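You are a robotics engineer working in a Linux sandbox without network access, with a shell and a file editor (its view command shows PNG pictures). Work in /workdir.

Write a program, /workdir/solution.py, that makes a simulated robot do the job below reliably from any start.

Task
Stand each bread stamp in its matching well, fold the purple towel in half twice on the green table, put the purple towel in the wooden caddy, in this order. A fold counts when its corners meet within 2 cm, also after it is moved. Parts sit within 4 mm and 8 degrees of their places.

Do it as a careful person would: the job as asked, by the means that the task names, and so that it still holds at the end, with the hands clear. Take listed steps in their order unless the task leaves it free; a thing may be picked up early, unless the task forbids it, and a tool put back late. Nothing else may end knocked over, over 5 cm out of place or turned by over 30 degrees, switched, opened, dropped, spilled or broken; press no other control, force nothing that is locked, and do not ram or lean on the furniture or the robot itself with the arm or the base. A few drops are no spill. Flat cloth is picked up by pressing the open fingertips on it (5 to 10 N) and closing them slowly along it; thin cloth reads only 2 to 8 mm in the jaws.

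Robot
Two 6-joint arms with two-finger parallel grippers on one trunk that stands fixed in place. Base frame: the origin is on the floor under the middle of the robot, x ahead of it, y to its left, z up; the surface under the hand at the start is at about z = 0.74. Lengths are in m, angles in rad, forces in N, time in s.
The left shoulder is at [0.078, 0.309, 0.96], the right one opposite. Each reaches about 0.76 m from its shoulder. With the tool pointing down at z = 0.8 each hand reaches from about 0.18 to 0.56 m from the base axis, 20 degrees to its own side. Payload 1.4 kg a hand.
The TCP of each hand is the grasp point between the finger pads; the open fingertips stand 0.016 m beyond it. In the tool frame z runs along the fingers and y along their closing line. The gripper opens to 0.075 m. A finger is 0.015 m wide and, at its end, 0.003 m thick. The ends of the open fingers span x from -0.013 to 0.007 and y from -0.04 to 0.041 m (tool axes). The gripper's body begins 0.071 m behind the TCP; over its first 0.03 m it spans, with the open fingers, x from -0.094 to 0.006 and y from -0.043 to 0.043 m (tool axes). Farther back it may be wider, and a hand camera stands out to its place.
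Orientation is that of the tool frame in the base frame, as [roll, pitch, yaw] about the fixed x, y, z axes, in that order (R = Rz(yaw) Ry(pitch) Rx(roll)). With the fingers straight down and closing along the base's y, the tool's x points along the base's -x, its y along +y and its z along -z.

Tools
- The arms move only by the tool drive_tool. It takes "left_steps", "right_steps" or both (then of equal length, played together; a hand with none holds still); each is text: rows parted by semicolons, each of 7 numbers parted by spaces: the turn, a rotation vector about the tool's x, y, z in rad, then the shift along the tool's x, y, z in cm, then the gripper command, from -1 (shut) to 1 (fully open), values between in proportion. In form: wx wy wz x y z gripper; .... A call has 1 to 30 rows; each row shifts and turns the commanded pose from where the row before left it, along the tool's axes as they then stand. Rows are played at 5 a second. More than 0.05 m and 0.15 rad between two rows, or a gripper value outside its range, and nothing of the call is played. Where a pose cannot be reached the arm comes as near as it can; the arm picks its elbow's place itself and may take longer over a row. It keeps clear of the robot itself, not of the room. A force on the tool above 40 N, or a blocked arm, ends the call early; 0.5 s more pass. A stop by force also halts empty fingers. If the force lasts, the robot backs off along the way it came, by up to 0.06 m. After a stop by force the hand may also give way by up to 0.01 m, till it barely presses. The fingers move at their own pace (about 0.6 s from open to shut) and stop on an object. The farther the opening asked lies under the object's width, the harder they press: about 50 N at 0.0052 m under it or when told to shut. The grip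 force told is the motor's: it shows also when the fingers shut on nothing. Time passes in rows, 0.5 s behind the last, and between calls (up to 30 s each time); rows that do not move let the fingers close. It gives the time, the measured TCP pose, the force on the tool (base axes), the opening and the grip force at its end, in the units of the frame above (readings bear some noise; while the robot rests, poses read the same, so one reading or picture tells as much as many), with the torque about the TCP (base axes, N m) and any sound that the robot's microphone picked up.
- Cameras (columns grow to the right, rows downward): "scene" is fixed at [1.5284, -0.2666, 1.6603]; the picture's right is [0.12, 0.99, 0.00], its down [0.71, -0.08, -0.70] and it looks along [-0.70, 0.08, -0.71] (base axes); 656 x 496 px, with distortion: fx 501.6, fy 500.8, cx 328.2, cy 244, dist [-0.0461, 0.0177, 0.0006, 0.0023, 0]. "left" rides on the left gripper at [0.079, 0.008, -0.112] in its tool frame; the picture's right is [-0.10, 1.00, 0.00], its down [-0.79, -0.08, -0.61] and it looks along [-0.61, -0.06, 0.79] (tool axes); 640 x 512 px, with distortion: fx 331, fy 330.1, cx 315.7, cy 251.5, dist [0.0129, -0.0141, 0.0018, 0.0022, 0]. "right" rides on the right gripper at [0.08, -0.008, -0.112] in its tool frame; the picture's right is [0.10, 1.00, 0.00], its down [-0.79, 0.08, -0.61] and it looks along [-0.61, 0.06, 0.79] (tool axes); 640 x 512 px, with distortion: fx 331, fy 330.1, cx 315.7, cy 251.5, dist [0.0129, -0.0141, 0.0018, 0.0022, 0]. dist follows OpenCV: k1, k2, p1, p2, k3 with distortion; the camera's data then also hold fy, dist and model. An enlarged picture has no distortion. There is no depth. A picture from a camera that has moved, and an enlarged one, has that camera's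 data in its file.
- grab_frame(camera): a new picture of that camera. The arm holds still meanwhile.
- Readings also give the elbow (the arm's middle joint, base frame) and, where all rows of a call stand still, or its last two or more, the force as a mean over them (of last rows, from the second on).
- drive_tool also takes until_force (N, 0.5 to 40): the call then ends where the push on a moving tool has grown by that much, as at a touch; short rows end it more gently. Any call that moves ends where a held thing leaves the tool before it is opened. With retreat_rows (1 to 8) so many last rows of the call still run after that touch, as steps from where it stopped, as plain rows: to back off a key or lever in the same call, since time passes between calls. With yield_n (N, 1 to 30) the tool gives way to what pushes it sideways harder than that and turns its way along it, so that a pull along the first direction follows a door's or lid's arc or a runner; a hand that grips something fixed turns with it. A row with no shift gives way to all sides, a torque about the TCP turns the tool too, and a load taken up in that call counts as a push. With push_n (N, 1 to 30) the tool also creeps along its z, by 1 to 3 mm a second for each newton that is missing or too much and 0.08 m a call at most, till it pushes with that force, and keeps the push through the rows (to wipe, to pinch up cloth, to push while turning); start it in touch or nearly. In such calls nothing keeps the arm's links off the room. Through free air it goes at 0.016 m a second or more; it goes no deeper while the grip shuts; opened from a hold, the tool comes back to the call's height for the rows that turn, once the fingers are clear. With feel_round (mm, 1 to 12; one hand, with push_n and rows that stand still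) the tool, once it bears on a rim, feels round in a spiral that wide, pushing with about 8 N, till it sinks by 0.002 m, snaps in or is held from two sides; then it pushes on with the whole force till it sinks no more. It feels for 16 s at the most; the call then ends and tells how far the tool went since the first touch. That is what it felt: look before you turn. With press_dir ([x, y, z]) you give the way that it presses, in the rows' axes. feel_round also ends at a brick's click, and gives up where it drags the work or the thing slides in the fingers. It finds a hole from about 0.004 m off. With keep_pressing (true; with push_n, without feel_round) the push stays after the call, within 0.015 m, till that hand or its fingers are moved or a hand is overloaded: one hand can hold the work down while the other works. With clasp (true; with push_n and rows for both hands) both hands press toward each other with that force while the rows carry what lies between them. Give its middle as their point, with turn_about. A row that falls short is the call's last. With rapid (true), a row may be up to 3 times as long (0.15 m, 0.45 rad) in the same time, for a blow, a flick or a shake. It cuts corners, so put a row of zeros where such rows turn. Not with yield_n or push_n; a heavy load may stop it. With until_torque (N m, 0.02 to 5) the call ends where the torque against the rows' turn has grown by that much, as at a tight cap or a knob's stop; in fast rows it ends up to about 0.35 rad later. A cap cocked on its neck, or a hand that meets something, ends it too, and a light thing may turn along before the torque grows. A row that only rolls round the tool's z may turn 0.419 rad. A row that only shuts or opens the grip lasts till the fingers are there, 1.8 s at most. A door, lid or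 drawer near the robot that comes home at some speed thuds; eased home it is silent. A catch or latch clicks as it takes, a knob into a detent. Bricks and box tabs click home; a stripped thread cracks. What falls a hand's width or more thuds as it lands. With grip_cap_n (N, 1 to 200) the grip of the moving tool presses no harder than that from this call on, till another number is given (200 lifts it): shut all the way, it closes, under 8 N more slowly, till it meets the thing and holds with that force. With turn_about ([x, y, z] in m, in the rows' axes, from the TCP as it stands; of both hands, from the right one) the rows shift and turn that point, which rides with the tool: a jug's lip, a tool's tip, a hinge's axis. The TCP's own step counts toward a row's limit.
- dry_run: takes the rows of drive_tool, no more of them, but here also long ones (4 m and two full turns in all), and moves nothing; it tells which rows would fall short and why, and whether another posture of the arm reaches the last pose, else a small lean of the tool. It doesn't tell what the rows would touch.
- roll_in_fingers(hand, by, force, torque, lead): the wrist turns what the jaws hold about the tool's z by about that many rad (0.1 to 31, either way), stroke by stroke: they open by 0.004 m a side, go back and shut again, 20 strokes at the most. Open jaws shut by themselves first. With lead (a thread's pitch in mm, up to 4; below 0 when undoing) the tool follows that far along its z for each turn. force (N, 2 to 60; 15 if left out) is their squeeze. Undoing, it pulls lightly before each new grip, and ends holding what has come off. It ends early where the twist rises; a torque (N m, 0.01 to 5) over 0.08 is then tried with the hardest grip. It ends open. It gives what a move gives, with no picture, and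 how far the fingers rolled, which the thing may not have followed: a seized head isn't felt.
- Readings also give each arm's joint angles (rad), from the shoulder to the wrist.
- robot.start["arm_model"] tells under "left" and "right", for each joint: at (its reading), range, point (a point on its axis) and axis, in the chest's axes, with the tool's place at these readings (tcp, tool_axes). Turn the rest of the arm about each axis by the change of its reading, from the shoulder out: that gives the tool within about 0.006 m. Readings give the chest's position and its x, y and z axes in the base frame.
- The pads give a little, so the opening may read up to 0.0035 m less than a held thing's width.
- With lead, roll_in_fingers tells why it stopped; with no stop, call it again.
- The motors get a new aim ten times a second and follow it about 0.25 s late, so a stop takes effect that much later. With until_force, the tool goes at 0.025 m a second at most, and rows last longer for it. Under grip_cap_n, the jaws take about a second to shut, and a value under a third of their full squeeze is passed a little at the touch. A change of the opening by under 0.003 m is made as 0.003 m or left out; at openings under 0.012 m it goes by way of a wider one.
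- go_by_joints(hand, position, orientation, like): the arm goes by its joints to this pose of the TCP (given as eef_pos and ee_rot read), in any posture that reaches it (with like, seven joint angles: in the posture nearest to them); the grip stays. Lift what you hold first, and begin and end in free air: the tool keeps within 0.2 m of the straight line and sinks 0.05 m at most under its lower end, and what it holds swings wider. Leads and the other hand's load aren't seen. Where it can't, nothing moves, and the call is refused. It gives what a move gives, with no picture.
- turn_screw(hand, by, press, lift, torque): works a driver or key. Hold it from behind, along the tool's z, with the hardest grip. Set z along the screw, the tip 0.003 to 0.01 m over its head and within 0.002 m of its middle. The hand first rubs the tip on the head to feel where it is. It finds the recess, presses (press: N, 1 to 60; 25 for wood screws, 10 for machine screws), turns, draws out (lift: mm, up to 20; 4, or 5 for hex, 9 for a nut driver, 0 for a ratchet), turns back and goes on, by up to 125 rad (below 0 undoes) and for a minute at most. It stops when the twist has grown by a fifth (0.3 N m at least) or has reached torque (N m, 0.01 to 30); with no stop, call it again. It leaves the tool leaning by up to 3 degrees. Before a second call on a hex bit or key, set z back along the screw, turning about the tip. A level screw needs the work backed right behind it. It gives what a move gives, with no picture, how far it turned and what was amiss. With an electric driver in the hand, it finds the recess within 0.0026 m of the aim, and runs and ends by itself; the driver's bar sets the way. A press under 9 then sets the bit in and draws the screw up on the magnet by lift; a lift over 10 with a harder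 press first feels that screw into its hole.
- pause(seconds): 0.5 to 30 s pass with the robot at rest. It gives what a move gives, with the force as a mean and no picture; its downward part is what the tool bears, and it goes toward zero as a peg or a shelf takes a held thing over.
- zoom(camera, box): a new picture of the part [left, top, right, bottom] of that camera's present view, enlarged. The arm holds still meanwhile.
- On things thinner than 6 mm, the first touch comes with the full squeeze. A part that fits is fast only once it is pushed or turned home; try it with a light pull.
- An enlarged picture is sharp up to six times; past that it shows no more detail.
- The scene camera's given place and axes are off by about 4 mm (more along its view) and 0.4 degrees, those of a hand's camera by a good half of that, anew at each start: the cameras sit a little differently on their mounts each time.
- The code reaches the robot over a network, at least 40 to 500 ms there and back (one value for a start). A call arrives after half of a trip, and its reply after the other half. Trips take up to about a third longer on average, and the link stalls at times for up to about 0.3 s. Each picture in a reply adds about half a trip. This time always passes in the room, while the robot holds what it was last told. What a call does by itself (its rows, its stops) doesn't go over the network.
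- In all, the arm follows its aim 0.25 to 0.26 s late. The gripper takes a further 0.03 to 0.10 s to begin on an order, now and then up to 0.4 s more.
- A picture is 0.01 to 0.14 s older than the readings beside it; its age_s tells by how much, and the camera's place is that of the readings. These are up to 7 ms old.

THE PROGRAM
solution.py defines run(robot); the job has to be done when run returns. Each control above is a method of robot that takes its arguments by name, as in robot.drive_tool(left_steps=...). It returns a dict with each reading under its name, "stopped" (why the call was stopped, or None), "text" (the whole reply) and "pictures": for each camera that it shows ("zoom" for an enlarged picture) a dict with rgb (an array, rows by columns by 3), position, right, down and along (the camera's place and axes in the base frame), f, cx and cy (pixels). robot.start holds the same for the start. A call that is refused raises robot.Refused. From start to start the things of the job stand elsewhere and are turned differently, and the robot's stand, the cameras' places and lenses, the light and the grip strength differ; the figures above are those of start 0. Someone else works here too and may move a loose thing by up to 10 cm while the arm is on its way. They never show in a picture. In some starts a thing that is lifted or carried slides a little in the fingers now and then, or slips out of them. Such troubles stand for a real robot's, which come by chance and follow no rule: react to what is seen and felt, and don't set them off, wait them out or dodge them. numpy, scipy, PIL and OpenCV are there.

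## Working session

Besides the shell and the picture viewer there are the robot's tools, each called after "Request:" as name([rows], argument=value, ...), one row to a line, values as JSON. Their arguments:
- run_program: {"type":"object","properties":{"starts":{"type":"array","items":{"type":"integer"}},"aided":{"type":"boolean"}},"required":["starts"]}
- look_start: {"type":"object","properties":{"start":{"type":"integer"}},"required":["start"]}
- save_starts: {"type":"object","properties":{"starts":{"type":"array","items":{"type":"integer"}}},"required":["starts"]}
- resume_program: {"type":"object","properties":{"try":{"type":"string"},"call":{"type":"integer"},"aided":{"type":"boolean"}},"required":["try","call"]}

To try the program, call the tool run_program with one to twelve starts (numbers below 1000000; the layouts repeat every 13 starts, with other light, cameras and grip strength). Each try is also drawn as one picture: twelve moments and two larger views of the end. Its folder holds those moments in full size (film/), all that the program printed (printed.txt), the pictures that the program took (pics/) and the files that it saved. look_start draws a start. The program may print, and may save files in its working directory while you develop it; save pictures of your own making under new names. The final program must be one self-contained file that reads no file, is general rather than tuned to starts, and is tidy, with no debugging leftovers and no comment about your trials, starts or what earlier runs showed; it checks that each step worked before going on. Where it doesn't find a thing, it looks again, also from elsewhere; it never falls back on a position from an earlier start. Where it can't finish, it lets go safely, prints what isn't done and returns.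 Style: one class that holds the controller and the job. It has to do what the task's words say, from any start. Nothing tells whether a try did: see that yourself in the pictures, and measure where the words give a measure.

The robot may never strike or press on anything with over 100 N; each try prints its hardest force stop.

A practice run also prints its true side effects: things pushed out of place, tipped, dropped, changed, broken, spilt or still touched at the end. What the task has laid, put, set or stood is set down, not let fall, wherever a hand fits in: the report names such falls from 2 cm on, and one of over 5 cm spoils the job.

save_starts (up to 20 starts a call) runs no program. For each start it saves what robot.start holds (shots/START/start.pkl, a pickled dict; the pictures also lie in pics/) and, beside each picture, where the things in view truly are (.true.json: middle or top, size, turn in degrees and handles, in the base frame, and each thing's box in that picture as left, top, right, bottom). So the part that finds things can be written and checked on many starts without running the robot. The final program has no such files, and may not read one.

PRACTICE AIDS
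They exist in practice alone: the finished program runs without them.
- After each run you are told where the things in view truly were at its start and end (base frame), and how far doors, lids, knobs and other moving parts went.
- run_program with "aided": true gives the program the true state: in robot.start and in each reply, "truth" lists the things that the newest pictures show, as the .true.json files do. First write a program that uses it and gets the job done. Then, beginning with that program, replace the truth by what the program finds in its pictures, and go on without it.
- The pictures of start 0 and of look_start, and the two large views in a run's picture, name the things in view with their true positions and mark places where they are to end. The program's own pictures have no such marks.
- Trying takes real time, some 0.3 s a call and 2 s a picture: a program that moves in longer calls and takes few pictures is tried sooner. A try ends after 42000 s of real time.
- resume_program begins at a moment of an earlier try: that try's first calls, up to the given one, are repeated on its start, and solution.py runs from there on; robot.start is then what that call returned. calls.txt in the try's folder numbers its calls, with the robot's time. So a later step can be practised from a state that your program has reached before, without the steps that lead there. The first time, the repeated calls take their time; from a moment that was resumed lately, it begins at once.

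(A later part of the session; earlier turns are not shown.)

```bash
cd /workdir; cat src/c_towel.py
```

```text
    # ---- handling cloth

    def tip(self, hand):
        return fingertips(*self.pose(hand))

    def leaning(self, hand, point, axes, way, *rest, **named):
        """The step to a point with the fingers leaned toward a way as little as the arm's reach allows."""
        for lean in np.arange(0, 1.2, 0.02):
            step = tips_at(point, turn(lean * np.cross(way, Z)) @ axes, *rest, **named)
            if self.room(hand, *step[:2]) > 0.06:
                return step
        raise Trouble(f"the {hand} hand can't reach {point.round(2)}")

    def reaching(self, hand, point, axes, *rest, **named):
        return self.leaning(hand, point, axes, unit(flat(point) - flat(shoulder(hand))), *rest, **named)

    def holds_cloth(self, hand):
        return self.goal[hand].opening == 0 and 0.0012 < self.width(hand) < 0.02

    def check_hold(self, *hands):
        if not all(map(self.holds_cloth, hands)):
            raise Trouble("the towel is not in the fingers")

    def pinch(self, hands, spots, axes, push=8):
        """Presses the open fingertips on the cloth and closes them along it."""
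        aims, misses = dict(spots), dict.fromkeys(hands, 0)
        axes = {hand: axes[hand] @ turn(-self.cant[hand] * X) for hand in hands}

        def at(hand, height, *rest, **named):
            return tips_at(aims[hand] + height * Z, axes[hand], *rest, **named)

        for _ in range(3):
            aims = {hand: aims[hand] - misses[hand] for hand in hands}
            self.lead({hand: [at(hand, 0.015, 0.04, 0), at(hand, 0.006), at(hand, -0.001, 0.04, 4, 2)] for hand in hands})
            misses = {hand: flat(self.tip(hand)) - spots[hand] for hand in hands}
            self.note(misses=list(misses.values()))
            if max(abs(misses[hand] @ axes[hand][:, 1]) for hand in hands) < 0.0025:
                break
        aims = {hand: aims[hand] + (self.tip(hand)[2] + 0.001 - aims[hand][2]) * Z for hand in hands}  # the push counts from the touch
        self.note(touch=[aims[hand][2] - TABLE_Z for hand in hands])
        self.drive({hand: [Step(opening=max(0.017, self.width(hand)), push=push), at(hand, -0.001, 0.017, rows=6)] for hand in hands})
        self.note(cant=np.degrees([self.cant[hand] for hand in hands]), now=np.degrees([self.pose(hand)[1][2, 1] for hand in hands]))
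        for hand in hands:  # while they close, the jaws yield part of the way to lying level
            self.cant[hand] += 1.5 * (self.pose(hand)[1][2, 1] - self.cant[hand])
        self.drive({hand: [at(hand, -0.001, 0.0, push), Step(rows=3)] for hand in hands}, grip_cap_n=40)
        self.note(w=[self.width(hand) for hand in hands], grip=[self.reading[hand + '_grip_force'] for hand in hands])
        for _ in range(3):
            weak = [hand for hand in hands if self.reading[hand + "_grip_force"] < 10]
            if weak:
                self.drive({hand: [tips_at(flat(self.tip(hand)), axes[hand], push=0)] for hand in hands})
                self.drive({hand: [Step(opening=self.width(hand) + 0.004), Step(opening=0.0), Step(rows=2)] for hand in weak})
                self.note(w=[self.width(hand) for hand in hands], grip=[self.reading[hand + '_grip_force'] for hand in hands])

    def slide(self, hand, points, angles, push, jaws=None, opening=FULL_OPENING, exact=None):
        """Presses the open fingertips on cloth and leads it through these points, turned by these angles.

        The jaws may be wanted along a given line, and the length of the slide may be wanted exact along another.
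        """
        azimuths = np.arange(0, 2 * np.pi, 0.1) if jaws is None else heading(jaws) + np.array([-1, 1]) * np.pi / 2
        spins, choices = np.array([turn(angle * Z) for angle in angles]), []
        for azimuth, tilt in product(azimuths, np.arange(-0.6, 0.81, 0.1)):
            axes = spins @ tool_axes(azimuth, tilt)
            positions = points - axes @ FINGERTIP
            room, rolls = self.room(hand, positions + 0.03 * Z, axes).min(), self.joints(hand, positions, axes)[:, 5]
            if room > 0.02 and abs(np.diff(rolls)).max() < 2:
                choices.append((abs(tilt) + 20 * max(0, 0.15 - room) + 0.05 * abs(rolls).max(), positions, axes))
        for _, positions, axes in sorted(choices, key=lambda choice: choice[0]):
            if hand_gaps(positions + 0.005 * Z, axes, opening, self.bodies()).min() > 0.006:
                break
        else:
            raise Trouble(f"the {hand} hand can't slide the towel there")
        leg = points[-1] - points[-2]
        positions[-1] += leg * min(0.3, 0.009 / (np.linalg.norm(leg) + 1e-9))  # as far as the soft joints trail
        steps = [Step(*pose) for pose in zip(positions, axes)]
        self.note(slide=axes[0][:, 2], jaws=axes[0][:, 1], shift=points[-1] - points[0], angle=angles[-1])
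        self.travel(hand, Step(positions[0] + 0.035 * Z, axes[0], opening))
        self.lead({hand: [Step(positions[0] + 0.012 * Z), steps[0]._replace(push=push, rows=3)]}, 0.03)
        end = self.tip(hand) + points[-1] - points[0]
        self.lead({hand: [*steps[1:], Step(rows=1)]}, 0.03)
        for _ in range(0 if exact is None else 4):
            way = exact * np.sign(leg @ exact)
            lack = (end - self.tip(hand)) @ way + 0.002  # the cloth yields before it follows
            self.note(lack=lack)
            if lack < 0.0012:
                break
            self.lead({hand: [Step(self.goal[hand].position + (lack + 0.001) * way, rows=2)]})
        self.lead({hand: [Step(self.pose(hand)[0], push=0, rows=2), Step(self.pose(hand)[0] + 0.04 * Z)]}, 0.03)
        self.travel(hand, Step(*self.rest_pose(hand), FULL_OPENING))

    # ---- finding the towel

    def towel_views(self, middle, width):
        """Views in which to look for the towel, each with its middle: around a point, all over its side of the table, and from a hand."""
        yield self.scene_view(middle, width), middle
        middle = self.table_corner + [0.2, 0.36, 0]
        yield self.scene_view(middle, 1.1), middle
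        view = self.look_at(RIGHT, middle, 0.5)
        self.park(RIGHT)
        yield view, middle

    def find_towel(self):
        """The open towel's middle and the directions of its sides, from its far edge."""
        for view, middle in self.towel_views(self.table_corner + [0.2, 0.28, 0], 0.75):
            points = towel_points(view, middle)
            if len(points) > 0.55 * TOWEL_WIDTH * TOWEL_LENGTH * 1e6:
                far_left, far_right = corner_of(points, X + Y), corner_of(points, X - Y)
                along = unit(far_left - far_right)
                across = np.cross(along, Z)
                whole = np.linalg.norm(far_left - far_right) > TOWEL_LENGTH - 0.015
                far = (far_left + far_right) / 2 if whole else far_left - TOWEL_LENGTH / 2 * along
                return Record(middle=far - TOWEL_WIDTH / 2 * across, across=across, along=along, whole=whole)
        raise Trouble("the towel is not seen lying open")

    def find_folded(self, middle, width, way, height=0.003):
        """The rectangle around the folded towel."""
        for view, middle in self.towel_views(middle, width):
            points = towel_points(view, middle, height)
            points = points[points[:, 1] > self.table_corner[1]]
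            pixels = project(view, points)
            if len(points) > 0.12 * TOWEL_WIDTH * TOWEL_LENGTH * 1e6 and (pixels > 4).all() and (pixels < np.array(view.image.shape[1::-1]) - 5).all():
                return rectangle_of(points, way)
        raise Trouble("the towel is not seen")

    def find_strip(self):
        """The once folded towel. Its right end may hang over the table's edge, so it is measured from its left end."""
        strip = self.find_folded(self.table_corner + [0.1, 0.29, 0], 0.7, Y)
        if strip.breadth > 0.2 or strip.length < 0.3:
            raise Trouble("the towel does not lie folded once")
        strip.middle, strip.length = strip.middle + (strip.length - STRIP_LENGTH) / 2 * strip.along, STRIP_LENGTH
        return strip

    def find_packet(self, height=0.008):
        """The twice folded towel, whose length points to its loop."""
        packet = self.find_folded(self.packet.middle, 0.5, self.packet.along, height)
        if packet.breadth > 0.22 or packet.length > 0.3:
            raise Trouble("the towel does not lie folded twice")
        self.packet = packet
        return packet

    # ---- folding

    def drag_towel(self, towel, shift):
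        """Slides the open towel by the side that leads."""
        spots = [towel.middle + (TOWEL_LENGTH / 2 - 0.05) * np.sign(shift @ towel.along) * towel.along + part * towel.across
                 for part in np.arange(-0.11, 0.111, 0.01)]
        for spot in sorted(spots, key=lambda spot: -unit(spot - towel.middle) @ shift):
            ends = np.array([spot, spot + shift])
            if ends[:, 0].min() > self.table_corner[0] + 0.035:
                with suppress(Trouble):
                    return self.slide(RIGHT, ends - 0.002 * Z, [0, 0], 5, towel.along, 0.05)
        raise Trouble("the towel can't be slid within reach")

    def middle_spots(self, towel, shift=0):
        return {hand: towel.middle + shift + SIDE[hand] * (TOWEL_LENGTH / 2 - HEM_INSET[hand]) * towel.along for hand in SIDE}

    def middle_axes(self, hand, towel, spot):
        """How a hand takes the open towel at a spot; the left one has to lean for it. Jaws set askew make the halves hang true."""
        way = turn(0.2 * Z) @ -towel.along
        return self.leaning(hand, spot + 0.03 * Z - 0.004 * towel.along, tool_axes(heading(way), 0), way).axes

    def middle_lean(self, towel, shift=0):
        """How far the hands would lean to take the open towel, if that can be done well within the table's edges."""
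        spots = self.middle_spots(towel, shift)
        if all(((spot - self.table_corner)[:2] > [0.045, 0.08]).all() for spot in spots.values()):
            with suppress(Trouble):
                return max(np.arccos(-self.middle_axes(hand, towel, spot)[2, 2]) for hand, spot in spots.items())
        return np.pi

    def towel_within_reach(self):
        """Slides the towel till both hands reach its long middle line."""
        for _ in range(4):
            towel = self.find_towel()
            self.note(lean=self.middle_lean(towel))
            if towel.whole and self.middle_lean(towel) < 0.53:
                return towel
            aside = self.caddy.t[1] - 0.165 - TOWEL_LENGTH / 2 * towel.along[1] - TOWEL_WIDTH / 2 * abs(towel.across[1]) - towel.middle[1]
            shifts = [aside * Y + ahead * X for ahead in np.arange(-0.07, 0.071, 0.01)]
            self.drag_towel(towel, min(shifts, key=lambda shift: max(0.4, self.middle_lean(towel, shift)) + 2 * abs(shift[0])))
        raise Trouble("the towel does not come within reach")

    def see_middle(self, hand, towel, rough):
        """The spot on the open towel's middle line, as the hand sees it that hovers roughly over it."""
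        view = self.hand_view(hand)
        points, outward = towel_points(view, rough, 0.001, (0.25, 0.2)), SIDE[hand] * towel.along
        across = (border_of(points, rough - 0.035 * towel.along, towel.across) - rough) @ towel.across - TOWEL_WIDTH / 2
        along = (border_of(points, rough - 0.07 * towel.across, outward) - rough) @ outward - HEM_INSET[hand]
        by_stripes = stripes_beside(view, rough, towel.across) - MIDDLE_STRIPE
        self.note(across=across, along=along, stripes=by_stripes)
        if max(abs(across), abs(along)) > 0.03:
            raise Trouble("the towel is not where it was")
        return rough + next(iter(by_stripes[abs(by_stripes - across) < 0.02]), across) * towel.across + along * outward

    def lifts_evenly(self, hand, towel):
        """Whether a hand has raised the towel in a single ridge along its middle."""
        seen = stripes_beside(self.hand_view(hand), self.tip(hand), towel.across)
        self.note(up=seen, w=self.width(hand), lean=np.arccos(-self.pose(hand)[1][2, 2]), room=self.room(hand, *self.pose(hand)))
        seen = seen[(abs(seen) > 0.012) & (abs(seen) < 0.1)]
        return len(seen) >= 3 and any((abs(seen[:, None] - nearness * PINCHED_STRIPES) < 0.006).any(1).all() for nearness in (1, 1.06, 1.12))

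    def take_middle(self, towel):
        """Pinches up the open towel at two spots; a hand that gets it unevenly smooths it out and tries again."""
        spots, empty = self.middle_spots(towel), list(SIDE)
        axes = {hand: self.middle_axes(hand, towel, spots[hand]) for hand in SIDE}

        def at(hand, height, *rest, **named):
            return tips_at(spots[hand] + height * Z, axes[hand], *rest, **named)

        self.lead(self.swing({hand: at(hand, 0.03, 0.04) for hand in SIDE}))
        for tries in range(6):
            for hand in empty:
                spots[hand] = self.see_middle(hand, towel, spots[hand])
                axes[hand] = self.middle_axes(hand, towel, spots[hand])
            self.pinch(empty, spots, axes)
            lift = {hand: [at(hand, 0.02, push=0, rows=2)] for hand in empty}
            if self.drive(lift):
                self.drive(lift)
            empty = [hand for hand in empty if not (self.holds_cloth(hand) and (tries == 5 or self.lifts_evenly(hand, towel)))]
            if not empty:
                return spots, axes
            self.lead({hand: [at(hand, -0.001, push=5, rows=3), Step(opening=0.046, rows=5), at(hand, 0.03, push=0, rows=2)] for hand in empty})
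        raise Trouble("the towel is not in the fingers")

    def fold_lengthwise(self):
        """Lifts the towel by its long middle line, so that the halves hang together, and draws it back onto the table."""
        towel = self.towel_within_reach()
        spots, axes = self.take_middle(towel)
        self.peek(spots)
        taut = np.linalg.norm(spots[LEFT] - spots[RIGHT]) / 2 + 0.005
        edge = flat([self.table_corner[0], self.caddy.t[1] - 0.404])

        def held(hand, ahead, height, *rest, **named):
            straight = turn(-heading(towel.across) * Z) @ axes[hand]
            return self.leaning(hand, edge + [ahead, SIDE[hand] * taut, height], straight, -Y, *rest, **named)

        self.lead({hand: [held(hand, towel.middle[0] - edge[0] - 0.06, 0.13), held(hand, -0.03, 0.17), held(hand, -0.03, 0.05)] for hand in SIDE}, 0.03)
        self.check_hold(*SIDE)
        self.note(w=[self.width(hand) for hand in SIDE], grip=[self.reading[hand + '_grip_force'] for hand in SIDE])
        self.lead({hand: [held(hand, 0.09, 0.035), held(hand, 0.16, 0.015), held(hand, 0.172, 0.012, 0.024, rows=2),
                          held(hand, 0.19, 0.012, rows=2), held(hand, 0.18, 0.065)] for hand in SIDE}, 0.02)
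        self.park(*SIDE)
        self.find_strip()

    def see_hem(self, hand, cloth, inward, inset):
        """Points on the cloth's hem, inset from its open side, on that side and on the table's edge, as a hand sees them."""
        rough = cloth.middle - cloth.length / 2 * cloth.along
        edge, open_side = rough - (rough - self.table_corner) @ inward * inward, SIDE[hand] * cloth.across
        point = edge + 0.035 * inward + 0.02 * open_side
        view = self.look_at(hand, point, 0.28, swerve=angle_between(point - shoulder(hand), np.cross(inward, Z)))
        side = border_of(towel_points(view, rough), rough + 0.04 * cloth.along, open_side)
        grip = border_of(towel_points(view, rough, rim=False), side - inset * open_side, -cloth.along)
        found = edge_beside(view, grip - (grip - edge) @ inward * inward, inward)
        self.note(rough=rough, side=side, hem=grip, edge=found)
        self.table_corner = self.table_corner + (found - edge) @ inward * inward
        if abs((grip - rough) @ cloth.along) > 0.03 or abs((side - rough) @ open_side - cloth.breadth / 2) > 0.03:
            raise Trouble("the towel is not where it was")
        return Record(grip=grip, side=side, edge=found)

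    def hem_over_edge(self, hand, find, place, inward, inset):
        """Slides the cloth till its hem juts past the table's edge at this place along it, but not so far as to droop."""
        along = np.cross(inward, Z)
        for slides in range(6):
            cloth = find()
            middle, angle = cloth.middle - cloth.length / 2 * cloth.along, angle_between(cloth.along, inward)
            hem = self.see_hem(hand, cloth, inward, inset) if -0.04 < (middle - self.table_corner) @ inward < 0.11 else None
            grip = hem.grip if hem else middle
            short, aside = (grip - self.table_corner) @ inward + OVERHANG, (middle - self.table_corner) @ along - place
            self.note(length=cloth.length, breadth=cloth.breadth, angle=angle, short=short, aside=aside)
            if hem and abs(angle) < 0.1 and abs(aside) < 0.016 and abs(short) < 0.004 + 0.0005 * slides:
                return cloth, hem
            spot = middle + (0.125 if short > -0.03 else cloth.length - 0.125) * cloth.along
            goal = grip - short * inward - aside * along + turn(angle * Z) @ (spot - grip)
            self.slide(hand, np.array([spot, goal]), [0, angle], 5, along, 0.06, inward)
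        raise Trouble("the towel does not come to the table's edge")

    def scoop(self, hand, edge, inward):
        """Brings one finger up the table's side under the jutting hem and shuts the jaws on all layers; returns the hand's tilt."""
        def lower_tip(out, up, most, opening, **named):
            for lean in np.arange(most, 0, -0.01):
                axes = edge_axes(inward, lean, tilt)
                step = tips_at(edge - out * inward + up * Z + opening / 2 * axes[:, 1], axes, opening, **named)
                if (step.position - axes @ WRIST_TO_TCP - self.error[hand][BASE])[0] > CHEST_CLEAR:
                    break
            return step

        for tilt in np.arange(0.27, 0.9, 0.02):
            around = [lower_tip(0.026, 0.02, 0.4, 0.072), lower_tip(0.025, -0.02, 0.5, 0.072), lower_tip(0.001, -0.028, 0.7, 0.072)]
            up = [lower_tip(0.001, -0.006, 0.7, 0.045), lower_tip(-0.001, 0.004, 0.7, 0.02), Step(rows=1)]
            shut = lower_tip(-0.001, 0.004, 0.7, 0.0, rows=3)
            if min(self.room(hand, *step[:2]) for step in (*around, shut)) > 0.2:
                break
        self.travel(hand, around[0])
        self.lead({hand: around[1:]}, 0.02)
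        self.show(hand, tag=tilt)
        self.lead({hand: up}, 0.01)
        self.drive({hand: [shut, Step(rows=3)]}, grip_cap_n=40)
        self.raw('RES shut', edge)
        self.check_hold(hand)
        return tilt

    def see_tail(self, strip):
        """The loose corner at the strip's left end, as the right hand sees it."""
        rough = strip.middle + strip.length / 2 * strip.along - strip.breadth / 2 * strip.across
        view = self.look_at(RIGHT, rough + 0.03 * strip.across, 0.25, swerve=angle_between(rough - shoulder(RIGHT), X))
        return corner_of(towel_points(view, rough, 0.002, (0.06, 0.06)), strip.along - strip.across)

    def fold_across(self):
        """Takes the strip's right hem by its faces and lays it on the left one."""
        strip, hem = self.hem_over_edge(RIGHT, self.find_strip, 0.1, Y, 0.072)
        tail = self.see_tail(strip)
        if np.linalg.norm(self.see_hem(RIGHT, strip, Y, 0.072).grip - hem.grip) > 0.008:
            raise Trouble("the towel has been moved")
        along, across, tilt = strip.along, strip.across, self.scoop(RIGHT, hem.edge, Y)
        start = flat(self.tip(RIGHT))
        bite, aside = (hem.edge - hem.grip) @ along, (start - hem.side) @ across

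        def held(point, height, lean, *rest, **named):
            return self.leaning(RIGHT, point + height * Z, edge_axes(Y, lean, tilt), X, *rest, **named)

        self.lead({RIGHT: [held(start + 0.005 * along, 0.03, 0.6), held(start + 0.04 * along, 0.08, 0.3), held(start + 0.12 * along, 0.14, 0)]}, 0.03)
        self.check_hold(RIGHT)
        end = tail + aside * across - (bite - 0.002) * along
        self.lead({RIGHT: [held(end - 0.19 * along, 0.145, -0.35), held(end - 0.11 * along, 0.1, -0.55), held(end - 0.04 * along, 0.045, -0.7)]}, 0.025)
        with suppress(Trouble):  # the scoop can have drawn the strip along
            beside = tail + 0.03 * across
            drawn = (border_of(towel_points(self.hand_view(RIGHT), beside, 0.002, (0.035, 0.035)), beside, along) - tail) @ along
            end = end + drawn * along * (abs(drawn) < 0.025)
            self.note(bite=bite, aside=aside, tail=tail, drawn=drawn, w=self.width(RIGHT))
            self.raw('RES B', tail)
        self.lead({RIGHT: [held(end - 0.005 * along, 0.028, -0.7), held(end, 0.018, -0.7), Step(rows=1)]}, 0.025)
        self.check_hold(RIGHT)
        self.note(miss=self.tip(RIGHT) - end, w=self.width(RIGHT))
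        self.lead({RIGHT: [Step(opening=0.016, rows=3), held(end + 0.032 * along, 0.022, -0.7), held(end + 0.035 * along, 0.1, -0.3)]}, 0.02)
        self.park(RIGHT)
        self.packet = Record(middle=end - 0.1 * along, along=-along)
        self.find_packet()

    # ---- stowing

    def in_compartment(self, x, y, height=0.0):
        return placed(self.caddy, np.array([x, y - 0.036, height]))

    def turn_packet(self):
        """Slides the folded towel to the caddy's side and turns its loop away from the robot."""
        goal, parts = flat([self.table_corner[0] + 0.145, self.caddy.t[1] - 0.25]), np.linspace(0, 1, 7)
        for _ in range(4):
            packet = self.find_packet()
            angle = angle_between(packet.along, X)
            self.note(length=packet.length, breadth=packet.breadth, miss=packet.middle - goal, angle=angle)
            if abs(angle) < 0.3 and np.linalg.norm(packet.middle - goal) < 0.06:
                return
            points = packet.middle + np.c_[np.minimum(1, 3 * parts), parts, parts] * (goal - packet.middle)
            self.slide(RIGHT, points + 0.003 * Z, parts * (angle + np.clip(0.1 * angle, -0.06, 0.06)), 6)
            self.packet = Record(middle=goal, along=X)
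        raise Trouble("the folded towel does not come to the caddy")

    def carry_in(self):
        """Takes the folded towel by its four hems, lifts it till it hangs and lays it in the compartment, loop first.

        It is held near its four loose corners. A swing to the side on the way down spreads out the closed corner, which droops.
        """
        self.turn_packet()
        packet, hem = self.hem_over_edge(LEFT, self.find_packet, self.table_corner[1] - self.caddy.t[1] + 0.25, X, 0.055)
        self.follow_caddy(self.scene_view(self.caddy.t, 0.62))
        tilt = self.scoop(LEFT, hem.edge, X)
        start = flat(self.tip(LEFT))
        aside = (hem.side - start) @ packet.across - 0.082

        def held(point, lean):
            return self.reaching(LEFT, point, edge_axes(X, lean, tilt))

        def over(x, y, height, lean=0.7):
            return held(self.in_compartment(x, y + aside, height), lean)

        self.go(held(start + [0.015, 0, 0.04], 0.45), held(start + [0.05, 0, 0.13], 0.55), held(start + [0.1, 0, 0.21], 0.6),
                held(start + [0.13, 0, 0.285], 0.6), pace=0.028)
        self.check_hold(LEFT)
        self.go(over(0.113, -0.02, 0.285), Step(rows=2), pace=0.028)
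        self.check_hold(LEFT)
        self.raw('RES over', self.in_compartment(0.1, -0.09, 0.12))
        self.go(over(0.113, -0.02, 0.23), over(0.075, 0, 0.19), over(0.023, 0.035, 0.14), over(-0.027, 0.05, 0.095), Step(rows=1), pace=0.02)
        self.raw('RES low', self.in_compartment(0, -0.09, 0.05))
        self.go(over(-0.057, 0.03, 0.06), Step(rows=1), over(-0.075, -0.006, 0.03), Step(rows=1), pace=0.02)
        self.packet = Record(middle=self.in_compartment(0, 0), along=X)
        self.raw('RES down', self.in_compartment(0, -0.09, 0.05))
        self.go(Step(opening=0.018, rows=3), over(-0.114, -0.003, 0.04), over(-0.126, 0, 0.12, 0.5), pace=0.02)
        self.park(LEFT)

    def stow_towel(self):
        """Brings the folded towel into the caddy and slides it till it lies between the walls."""
        if not covers(self.caddy, self.packet.middle):
            self.carry_in()
        for slides in range(4):
            goal, packet = self.in_compartment(0, 0), self.find_packet(0.016)
            sides = np.array([packet.length * packet.along, packet.breadth * packet.across])
            jut = (abs((packet.middle - goal) @ self.caddy.R) + abs(sides @ self.caddy.R).sum(0) / 2)[:2] - COMPARTMENT
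            angle = angle_between(packet.along, self.caddy.R[:, 0])
            self.note(length=packet.length, breadth=packet.breadth, miss=packet.middle - goal, angle=angle, jut=jut)
            if jut.max() < 0.005 + 0.004 * slides:
                return
            if slides < 3:
                self.slide(LEFT, np.array([packet.middle, goal]) + 0.011 * Z, [0, 1.1 * angle], 7)
        raise Trouble("the towel does not lie flat in the caddy")

    # ---- the job

    def let_go(self):
        """Sets down what the hands hold, opens them and brings them to rest."""
        self.set_stamp_down()
        holding = [hand for hand in SIDE if self.holds_cloth(hand) and self.tip(hand)[2] > TABLE_Z + 0.04]
        with suppress(Trouble):
            if holding:
                self.drive({hand: [Step(self.goal[hand].position + (TABLE_Z + 0.04 - self.tip(hand)[2]) * Z)] for hand in holding}, until_force=15)
        for hand in SIDE:
            self.clear_hand(hand)
        with suppress(Trouble):
            self.park(*SIDE)

    def attempt(self, step):
        """Does a step of the job, beginning anew after a mishap; returns whether it got done."""
        for _ in range(3):
            try:
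                step()
                return True
            except (Trouble, self.robot.Refused) as trouble:
                print(f"Stopped: {trouble}.")
                self.let_go()
        return False

    def run(self):
        steps = [("finding the caddy", self.calibrate), ("standing the stamps in their wells", self.stand_stamps),
                 ("the towel's first fold", self.fold_lengthwise), ("the towel's second fold", self.fold_across),
                 ("putting the towel in the caddy", self.stow_towel), ("the last check of the stamps", self.stand_stamps)]
        while steps and self.attempt(steps[0][1]):
            steps.pop(0)
        print("Not done: " + ", ".join(name for name, _ in steps) + "." if steps else "Done.")
```

```bash
cd /workdir; cat src/b_job.py; cat src/c_a_stamps.py
```

```text
# ---------------------------------------------------------------- the controller and the job

class Job:
    def __init__(self, robot):
        self.robot, self.reading = robot, robot.start
        self.error = {hand: np.zeros(15) for hand in SIDE}
        self.aim = {hand: self.read_pose(hand) for hand in SIDE}
        self.goal = {hand: Step(*self.aim[hand], FULL_OPENING, 0.0) for hand in SIDE}
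        self.trim = {hand: np.zeros(6) for hand in SIDE}
        self.cant = dict(JAW_CANT)
        self.scene_fix = np.eye(3), np.zeros(3)
        self.overview = self.caddy = self.board = self.table_corner = self.held = self.packet = None
        self.stamps = {}
        self.failed_grasps = {kind: [] for kind in range(len(WELLS))}

    # ---- moving

    def read_pose(self, hand):
        return np.array(self.reading[hand + "_eef_pos"]), Rotation.from_euler("xyz", self.reading[hand + "_ee_rot"]).as_matrix()

    def width(self, hand):
        return self.reading[hand + "_width"]

    def true_pose(self, hand, q):
        """Where the tool truly is when the joints read these angles."""
        position, axes = pose_of(hand, q + self.error[hand][JOINTS])
        return position + self.error[hand][BASE], axes

    def joints(self, hand, position, axes):
        """What the joints read when the tool truly is at this pose."""
        return joints_of(hand, position - self.error[hand][BASE], axes, self.error[hand][JOINTS])[0]

    def pose(self, hand):
        """Where the tool truly is."""
        return self.true_pose(hand, joints_of(hand, *self.read_pose(hand))[0])

    def room(self, hand, position, axes):
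        """The room to the limits of reach at a true pose; below 0 the pose can't be reached."""
        return joints_of(hand, position - self.error[hand][BASE], axes, self.error[hand][JOINTS])[1]

    def drive(self, plans, pace=0.045, **options):
        """Leads one hand or both through lists of steps; returns why the robot stopped, or None."""
        rows = {hand: [self.goal[hand]] for hand in plans}
        for stage in zip(*plans.values()):
            count = 1
            for hand, wish in zip(plans, stage):
                start = rows[hand][-1]
                end = start._replace(**{name: value for name, value in wish._asdict().items() if value is not None})
                rows[hand].append(end)
                count = max(count, wish.rows or 1, np.linalg.norm(end.position - start.position) / pace + abs(end.push - start.push) / 4,
                            np.linalg.norm(turn_between(start.axes, end.axes)) / 0.135 + abs(end.push - start.push) / 7)
            for row in rows.values():
                row[-1:] = [between(*row[-2:], part) for part in np.linspace(0, 1, int(np.ceil(count)) + 1)[1:]]
        for hand, row in rows.items():
            if min(self.room(hand, step.position, step.axes) for step in row[1:]) < -0.02:
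                raise Trouble(f"the {hand} hand can't reach that far")
        for first in range(1, len(row), 30):
            steps = {hand + "_steps": ";".join(self.row_to(hand, step) for step in row[first:first + 30]) for hand, row in rows.items()}
            self.reading = self.robot.drive_tool(**steps, **options)
            stop = self.reading["stopped"] or ("out of reach" if "out of reach" in self.reading["text"] else None)
            if stop:
                for hand in plans:
                    self.take_over(hand)
                lost = re.search(r"row (\d+).*left the tool", stop)
                index = min(first + int(lost[1]), len(row) - 1) if lost else None
                if lost and all(row[index].opening for row in rows.values()):  # cloth has only brushed the open fingers
                    return self.drive({hand: row[index:] for hand, row in rows.items()}, pace, **options)
                return stop
        return None

    def lead(self, plans, pace=0.045):
        """Drives through steps that nothing should stop."""
        stop = self.drive(plans, pace)
        if stop:
            raise Trouble(f"a hand was stopped: {stop}")

    def row_to(self, hand, step):
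        """The row that leads on to a step. To push down, the soft joints are aimed as far past it as they will yield."""
        q = self.joints(hand, step.position, step.axes) + self.trim[hand]
        if step.push:
            heights = np.array([fingertips(*self.true_pose(hand, q + 1e-4 * one))[2] for one in np.eye(7, 6)])
            q = q - step.push * (heights[:6] - heights[6]) / 1e-4 / JOINT_STIFFNESS
        (position, axes), (old_position, old_axes) = pose_of(hand, q), self.aim[hand]
        spin, shift = turn_between(old_axes, axes), position - old_position
        part = 1 / max(1, np.linalg.norm(spin) / 0.149, np.linalg.norm(shift) / 0.049)
        self.aim[hand], self.goal[hand] = (old_position + part * shift, old_axes @ turn(part * spin)), step
        row = *(part * spin), *(100 * part * shift @ old_axes), 2 * step.opening / FULL_OPENING - 1
        return " ".join(f"{value:.5f}" for value in row)

    def take_over(self, hand):
        """Goes on from where the tool is, as the robot does after a stop."""
        self.aim[hand], self.trim[hand] = self.read_pose(hand), np.zeros(6)
        self.goal[hand] = Step(*self.pose(hand), self.goal[hand].opening, 0.0)

    def sweep(self, hand, start, end, count=None):
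        """Steps that lead from one step to another by even turns of the joints."""
        first, last = self.joints(hand, *start[:2]), self.joints(hand, *end[:2])
        count = count or int(abs(last - first).max() / 0.25) + 1
        return [Step(*self.true_pose(hand, q), end.opening, end.push) for q in np.linspace(first, last, count + 1)[1:]]

    def swing(self, targets):
        """Sweeps of equal length that lead each hand to its target."""
        count = max(len(self.sweep(hand, self.goal[hand], target)) for hand, target in targets.items())
        return {hand: self.sweep(hand, self.goal[hand], target, count) for hand, target in targets.items()}

    def rest_pose(self, hand):
        position = np.array([0.24, 0.42 * SIDE[hand], 1.06])
        return position, tool_axes(heading(position - shoulder(hand)), 0.3)

    def park(self, *hands):
        self.drive(self.swing({hand: Step(*self.rest_pose(hand), FULL_OPENING) for hand in hands}))

    # ---- looking

    def scene_view(self, point=None, width=None):
        """A picture from the scene camera: all of it, or enlarged to a level disc of this width around a point."""
        if point is None:
            picture = self.robot.grab_frame(camera="scene")["pictures"]["scene"]
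        else:
            size = np.array(self.overview.image.shape[1::-1])
            rim = project(self.overview, point + width / 2 * np.array([level(angle) for angle in np.arange(16) * np.pi / 8]))
            half = min(1, (np.ptp(rim, axis=0) / size).max()) * size / 2
            middle = np.clip((rim.min(0) + rim.max(0)) / 2, half, size - half)
            picture = self.robot.zoom(camera="scene", box=[int(value) for value in (*(middle - half), *(middle + half))])["pictures"]["zoom"]
        view = make_view(picture)
        view.R, view.t = self.scene_fix[0] @ view.R, view.t + self.scene_fix[1]
        if point is None:
            self.overview = view
        return view

    def hand_view(self, hand):
        view = make_view(self.robot.grab_frame(camera=hand)["pictures"][hand])
        position, axes = self.read_pose(hand)
        view.hand, view.joints = hand, joints_of(hand, position, axes)[0]
        view.mount = axes.T @ view.R, (view.t - position) @ axes
        view.R, view.t = self.hand_camera(view)
        return view

    def mounted(self, view):
        """The true axes and place, in the tool's frame, of the camera that took a hand's picture."""
        (axes, origin), error = view.mount, self.error[view.hand]
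        return axes @ turn(error[CAMERA_TURN]), origin + axes @ error[CAMERA_SHIFT]

    def hand_camera(self, view):
        (position, axes), (mount_axes, mount_origin) = self.true_pose(view.hand, view.joints), self.mounted(view)
        return axes @ mount_axes, position + axes @ mount_origin

    def look_at(self, hand, point, distance, tilt=0.0, roll=0.0, swerve=0.0):
        """A hand's picture that has the point in the part that the fingers leave free."""
        for swerve, tilt, distance in product(swerve * np.linspace(1, 0, 6), np.arange(tilt, 1.2, 0.1), distance + np.arange(3) * 0.05):
            axes = tool_axes(heading(point - shoulder(hand)) + swerve, tilt, roll)
            position = point - axes @ (distance * np.array([-0.34, 0, 0.94]) + [0.079, 0, -0.112])
            if position[2] > TABLE_Z + 0.15 and self.room(hand, position, axes) > 0.08:
                self.drive({hand: self.swing({hand: Step(position, axes, FULL_OPENING)})[hand] + [Step(rows=1)]})
                return self.hand_view(hand)
        raise Trouble(f"the {hand} hand has no view of {point.round(2)}")

    # ---- calibration

    def find_caddy(self):
        """Finds the caddy with the scene camera; returns the enlarged view of it."""
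        axes, origin = find_rectangle(self.scene_view(), (WOOD, WHITE), (0.145, 0.14), TABLE_Z + 0.015)
        view, fits = self.scene_view(origin, 0.62), []
        for quarter in range(4):
            caddy = caddy_body(axes @ turn(quarter * np.pi / 2 * Z), origin)
            caddy.t = on_level(view, project(view, origin) + best_shift(view, caddy, 24)[0], TABLE_Z)
            align_flat([view], caddy, (14, 8, 4))
            fits.append((best_shift(view, caddy, 0)[1], caddy))
        score, self.caddy = max(fits, key=lambda fit: fit[0])
        if score < 0.45:
            raise Trouble("the caddy was not found")
        align_flat([view], self.caddy, (3, 2))
        return view

    def calibrate(self):
        """Finds the errors of both arms and of the scene camera, and the caddy's place, from views of the caddy."""
        self.park(*SIDE)
        scene, sightings, finger_ends = self.find_caddy(), [], []
        self.fit_errors(sightings, finger_ends)
        for hand in (RIGHT, LEFT):
            views = [self.hand_view(hand)]
            for distance, tilt, roll in ((0.36, 0.0, 0.0), (0.3, 0.5, 0.8), (0.32, 0.4, -0.8)):
                views.append(self.look_at(hand, placed(self.caddy, 0.03 * Y), distance, tilt, roll))
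                fit = align_camera(views[-1], self.caddy, 50)
                if fit.share > 0.5 and fit.count > 250:
                    spread = np.linalg.inv(fit.certainty) + np.diag(np.repeat([0.002, 0.0006], 3) ** 2)
                    sightings.append((views[-1], np.linalg.cholesky(np.linalg.inv(spread)).T))
                    self.fit_errors(sightings, finger_ends)
            pixels = fingertip_pixels(views)
            finger_ends += [(views[0], pixels)] * (pixels is not None)
            self.park(hand)
        if self.follow_caddy(self.scene_view(self.caddy.t, 0.62)) > 0:
            raise Trouble("the caddy has been moved")
        if min(sum(view.hand == hand for view, _ in sightings) for hand in SIDE) < 2:
            raise Trouble("the hands' cameras don't see the caddy well")
        axes, origin = scene.R, scene.t
        shift, spin = self.fit_errors(sightings, finger_ends)
        self.caddy.R, self.caddy.t = spin @ self.caddy.R, self.caddy.t + shift
        align_camera(scene, self.caddy, 50, (0.01, 0.012))
        self.scene_fix = scene.R @ axes.T @ self.scene_fix[0], scene.t - origin + self.scene_fix[1]
        self.table_corner = near_right_corner(self.scene_view(), self.caddy.t)

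    def fit_errors(self, sightings, finger_ends):
        """Fits the arms' errors to where the hands' cameras saw the caddy and their own fingers.

        Returns the shift and the turn of the caddy that go with them.
        """
        def residuals(values):
            self.error = {LEFT: values[:15], RIGHT: values[15:30]}
            shift, spin = np.array([*values[30:32], 0]), turn(values[32] * Z)
            misses = [values / np.r_[ERROR_SPREAD, ERROR_SPREAD, 0.015, 0.015, 0.006]]
            for hand in SIDE:  # pointing down ahead of its shoulder, a hand is within millimetres of where it reads
                ahead = shoulder(hand) + [0.34, 0, -0.11]
                misses.append((self.true_pose(hand, joints_of(hand, ahead, tool_axes(0, 0))[0])[0] - ahead) / 0.004)
            for view, weight in sightings:
                axes, origin = self.hand_camera(view)
                misses.append(weight @ np.r_[turn_between(spin @ view.R, axes), origin - spin @ (view.t - self.caddy.t) - self.caddy.t - shift])
            for view, pixels in finger_ends:
                axes, origin = self.mounted(view)
                misses.append((project(Record(K=view.K, R=axes, t=origin), FINGER_ENDS) - pixels).ravel() / 0.5)
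            return np.concatenate(misses)

        solution = least_squares(residuals, np.zeros(33), x_scale=0.01, loss="soft_l1", f_scale=2)
        self.fit_log = solution
        residuals(solution.x)
        for hand in SIDE:
            self.goal[hand] = Step(*self.true_pose(hand, joints_of(hand, *self.aim[hand])[0]), *self.goal[hand][2:])
        return np.array([*solution.x[30:32], 0]), turn(solution.x[32] * Z)

    # ---- planning the moves of the stamps

    def bodies(self, without=None):
        return [self.caddy, self.board] + [stamp for kind, stamp in self.stamps.items() if kind != without]

    def well(self, kind):
        return placed(self.caddy, WELLS[kind])

    def in_well(self, stamp):
        miss = stamp.t - self.well(stamp.kind)
        return np.hypot(*miss[:2]) < 0.008 and abs(miss[2]) < 0.008 and stamp.R[2, 2] > 0.985

    def pose_costs(self, positions, axes, opening, bodies):
        """How tight, in reach and in space, these poses of the left hand are, along with the ways to and from them."""
        shifts = 0 * Z, 0.03 * Z, 0.03 * backing(axes), HOVER * backing(axes)
        room, gap = np.min([self.room(LEFT, positions + shift, axes) for shift in shifts], 0), np.full(len(axes), 0.02)
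        for shift in shifts:
            open_ = (room > 0.03) & (gap > 0.003)
            gap[open_] = np.minimum(gap[open_], hand_gaps((positions + shift)[open_], axes[open_], opening, bodies))
        wrists = positions - axes @ WRIST_TO_TCP
        jut = (wrists[:, 1] - self.table_corner[1] - TABLE_LENGTH) * (wrists[:, 2] < TABLE_Z + 0.185)  # furniture may stand beside the table
        costs = 4 * (0.25 - room).clip(0) + 150 * (0.011 - gap).clip(0) + 30 * jut.clip(0)
        return np.where((room > 0.03) & (gap > 0.003) & (jut < 0.02), costs, np.inf)

    def grasps(self, stamp):
        """The ways to take a stamp, cheapest first: of each sort, tilt and side the best.

        A firm one suits to stand it up: the jaws lie square to it, and the hand's camera sees it from the side.
        """
        way, stands = stamp.R[:, 2], stamp.R[2, 2] > 0.7
        angles = np.array(list(product(np.radians(np.arange(-35, 65, 3)), np.arange(36) * np.pi / 18)))
        level_axes = np.array([tool_axes(heading(way) + azimuth, tilt) for tilt, azimuth in angles])
        sorts = [(0, 0.066, 0, 0, 0.048, True)]  # cost, place along the stamp and along the fingers, roll about the stamp, opening, firm
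        if not stands:
            wide = min(FULL_OPENING, 2 * HEAD_RADIUS[stamp.kind] + 0.02)
            sorts += [(0.3, 0.052, 0, 0, 0.048, True), (0.3, 0.066, 0, 0, 0.07, False), (1, 0.018, 0, 0, wide, False)]
            sorts += [(cost, along, 0.007, roll, wide, False) for cost, along in ((2, 0.018), (4, 0.011)) for roll in (0, 0.4, -0.4)]
        floor, found = stamp.t[2] + lowest_point(stamp.kind, way), []
        for cost, along, depth, roll, opening, firm in sorts:
            axes = (axes_along(way) if stands else turn(roll * way)) @ level_axes
            positions, skew = placed(stamp, along * Z) - axes @ [-0.003 + 0.7 * depth, 0, depth], abs(np.arcsin(axes[:, :, 1] @ way))
            lowest = floor + 0.002 - 0.016 * axes[:, 2, 2] + abs(axes[:, 2, :2]) @ [0.008, opening / 2]
            positions[:, 2] = np.maximum(positions[:, 2], lowest)
            some = np.flatnonzero((skew < 0.01) & (axes[:, :, 0] @ way < 0.05) if firm else skew < (0.9 if along > 0.03 else 0.4))
            slant = np.arccos(-axes[some, :, 2] @ way) if firm and not stands else angles[some, 0]
            costs = cost + 2 * skew[some] + 0.8 * abs(slant - 0.35) + self.pose_costs(positions[some], axes[some], opening, self.bodies())
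            costs += sum(1.0 * ((axes[some] * failed).sum((1, 2)) > 2.9) for failed in self.failed_grasps[stamp.kind])
            groups = angles[some, 0] + 10 * (not stands) * (np.cos(angles[some, 1]) > 0)
            for group in set(groups[costs < np.inf]):
                best = np.where(groups == group, costs, np.inf).argmin()
                found.append(Record(cost=costs[best], step=Step(positions[some[best]], axes[some[best]], opening), firm=firm, along=along))
        return sorted(found, key=lambda grasp: grasp.cost)

    def placings(self, stamp, step, goals, upright):
        """The cheapest ways to set a stamp, held as by this step, on one of the goals: standing, or else lying."""
        way = stamp.R[:, 2]
        wanted = Z if upright else resting_way(stamp.kind, heading(way))
        spins = np.array([turn(angle * Z) for angle in np.arange(-18, 18) * np.pi / 18] * len(goals))
        turns, goals = spins @ axes_along(wanted) @ axes_along(way).T, np.repeat(goals, 36, 0)
        origins = goals - 0.046 * turns @ way * [1, 1, 0] - lowest_point(stamp.kind, wanted) * Z
        positions, axes = origins + turns @ (step.position - stamp.t), turns @ step.axes
        costs = self.pose_costs(positions, axes, step.opening, self.bodies(stamp.kind))
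        costs += 0.15 * abs(self.joints(LEFT, positions, axes) - self.joints(LEFT, *step[:2])).max(1)
        if not upright:  # it should lie well for a firm grasp
            firm_axes = spins @ tool_axes(heading(way), -0.5)
            costs += self.pose_costs(origins + 0.066 * turns @ way, firm_axes, 0.048, self.bodies(stamp.kind)).clip(0, 8)
        return [Record(cost=costs[i], step=Step(positions[i], axes[i], 0.0), goal=goals[i], stamp=stamp_body(stamp.kind, turns[i] @ stamp.R, origins[i]))
                for i in np.argsort(costs)[:6] if costs[i] < np.inf]

    def free_spots(self, kind):
        """Places on the table, left of the caddy, with room for a stamp and the hand."""
        spots = table_grid(self.table_corner + [0.23, TABLE_LENGTH - 0.235, 0], (0.15, 0.15), 0.03, 0).reshape(-1, 3)
        rings = spots[:, None] + np.array([reach * level(angle) + height * Z for reach in (0, 0.025, 0.05) for angle in range(6) for height in (0.008, 0.02)])
        spots = spots[gaps(rings, self.bodies(kind)).min(1) > 0.006]
        return spots[np.argsort(abs(np.linalg.norm(spots - flat(shoulder(LEFT)), axis=1) - 0.42))[:12]]

    def standing_move(self, stamp, goals):
        """The cheapest move that stands a stamp on one of the goals, or None."""
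        best = None
        for grasp in self.grasps(stamp):
            if grasp.firm and (best is None or grasp.cost < best.cost):
                for placing in self.placings(stamp, grasp.step, goals, True)[:1]:
                    if best is None or grasp.cost + placing.cost < best.cost:
                        best = Record(cost=grasp.cost + placing.cost, stamp=stamp, grasp=grasp, goals=placing.goal[None], upright=True)
        return best

    def fetching_move(self, stamp, spots):
        """The move that lays a stamp where it can best be stood up, or None."""
        choices = [(grasp.cost + placing.cost, grasp) for grasp in self.grasps(stamp)[:8]
                   for placing in self.placings(stamp, grasp.step, spots, False)[:1]]
        cost, grasp = min(choices, key=lambda choice: choice[0], default=(None, None))
        return grasp and Record(cost=cost, stamp=stamp, grasp=grasp, goals=spots, upright=False)

    def move_for(self, stamp, stage):
        """A stamp's move into its well (stage 0), to stand on the table (1) or to lie within easy reach (2)."""
        goals = self.free_spots(stamp.kind) if stage else self.well(stamp.kind)[None]
        move = len(goals) and (self.fetching_move if stage == 2 else self.standing_move)(stamp, goals)
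        if move:
            move.cost += 2 * stage - 0.15 * stamp.kind
        return move

    def next_move(self, stamps):
        """The best move among these stamps; the far wells come first, as nearer stamps would hide them."""
        moves = []
        for stage in range(3):
            if min([move.cost for move in moves], default=np.inf) > 2 * stage:
                moves += filter(None, [self.move_for(stamp, stage) for stamp in stamps if stage < 2 or stamp.R[2, 2] <= 0.7])
        if not moves:
            raise Trouble("there is no way to take the " + " or the ".join(STAMP_NAMES[stamp.kind] for stamp in stamps) + " stamp")
        return min(moves, key=lambda move: move.cost)
```

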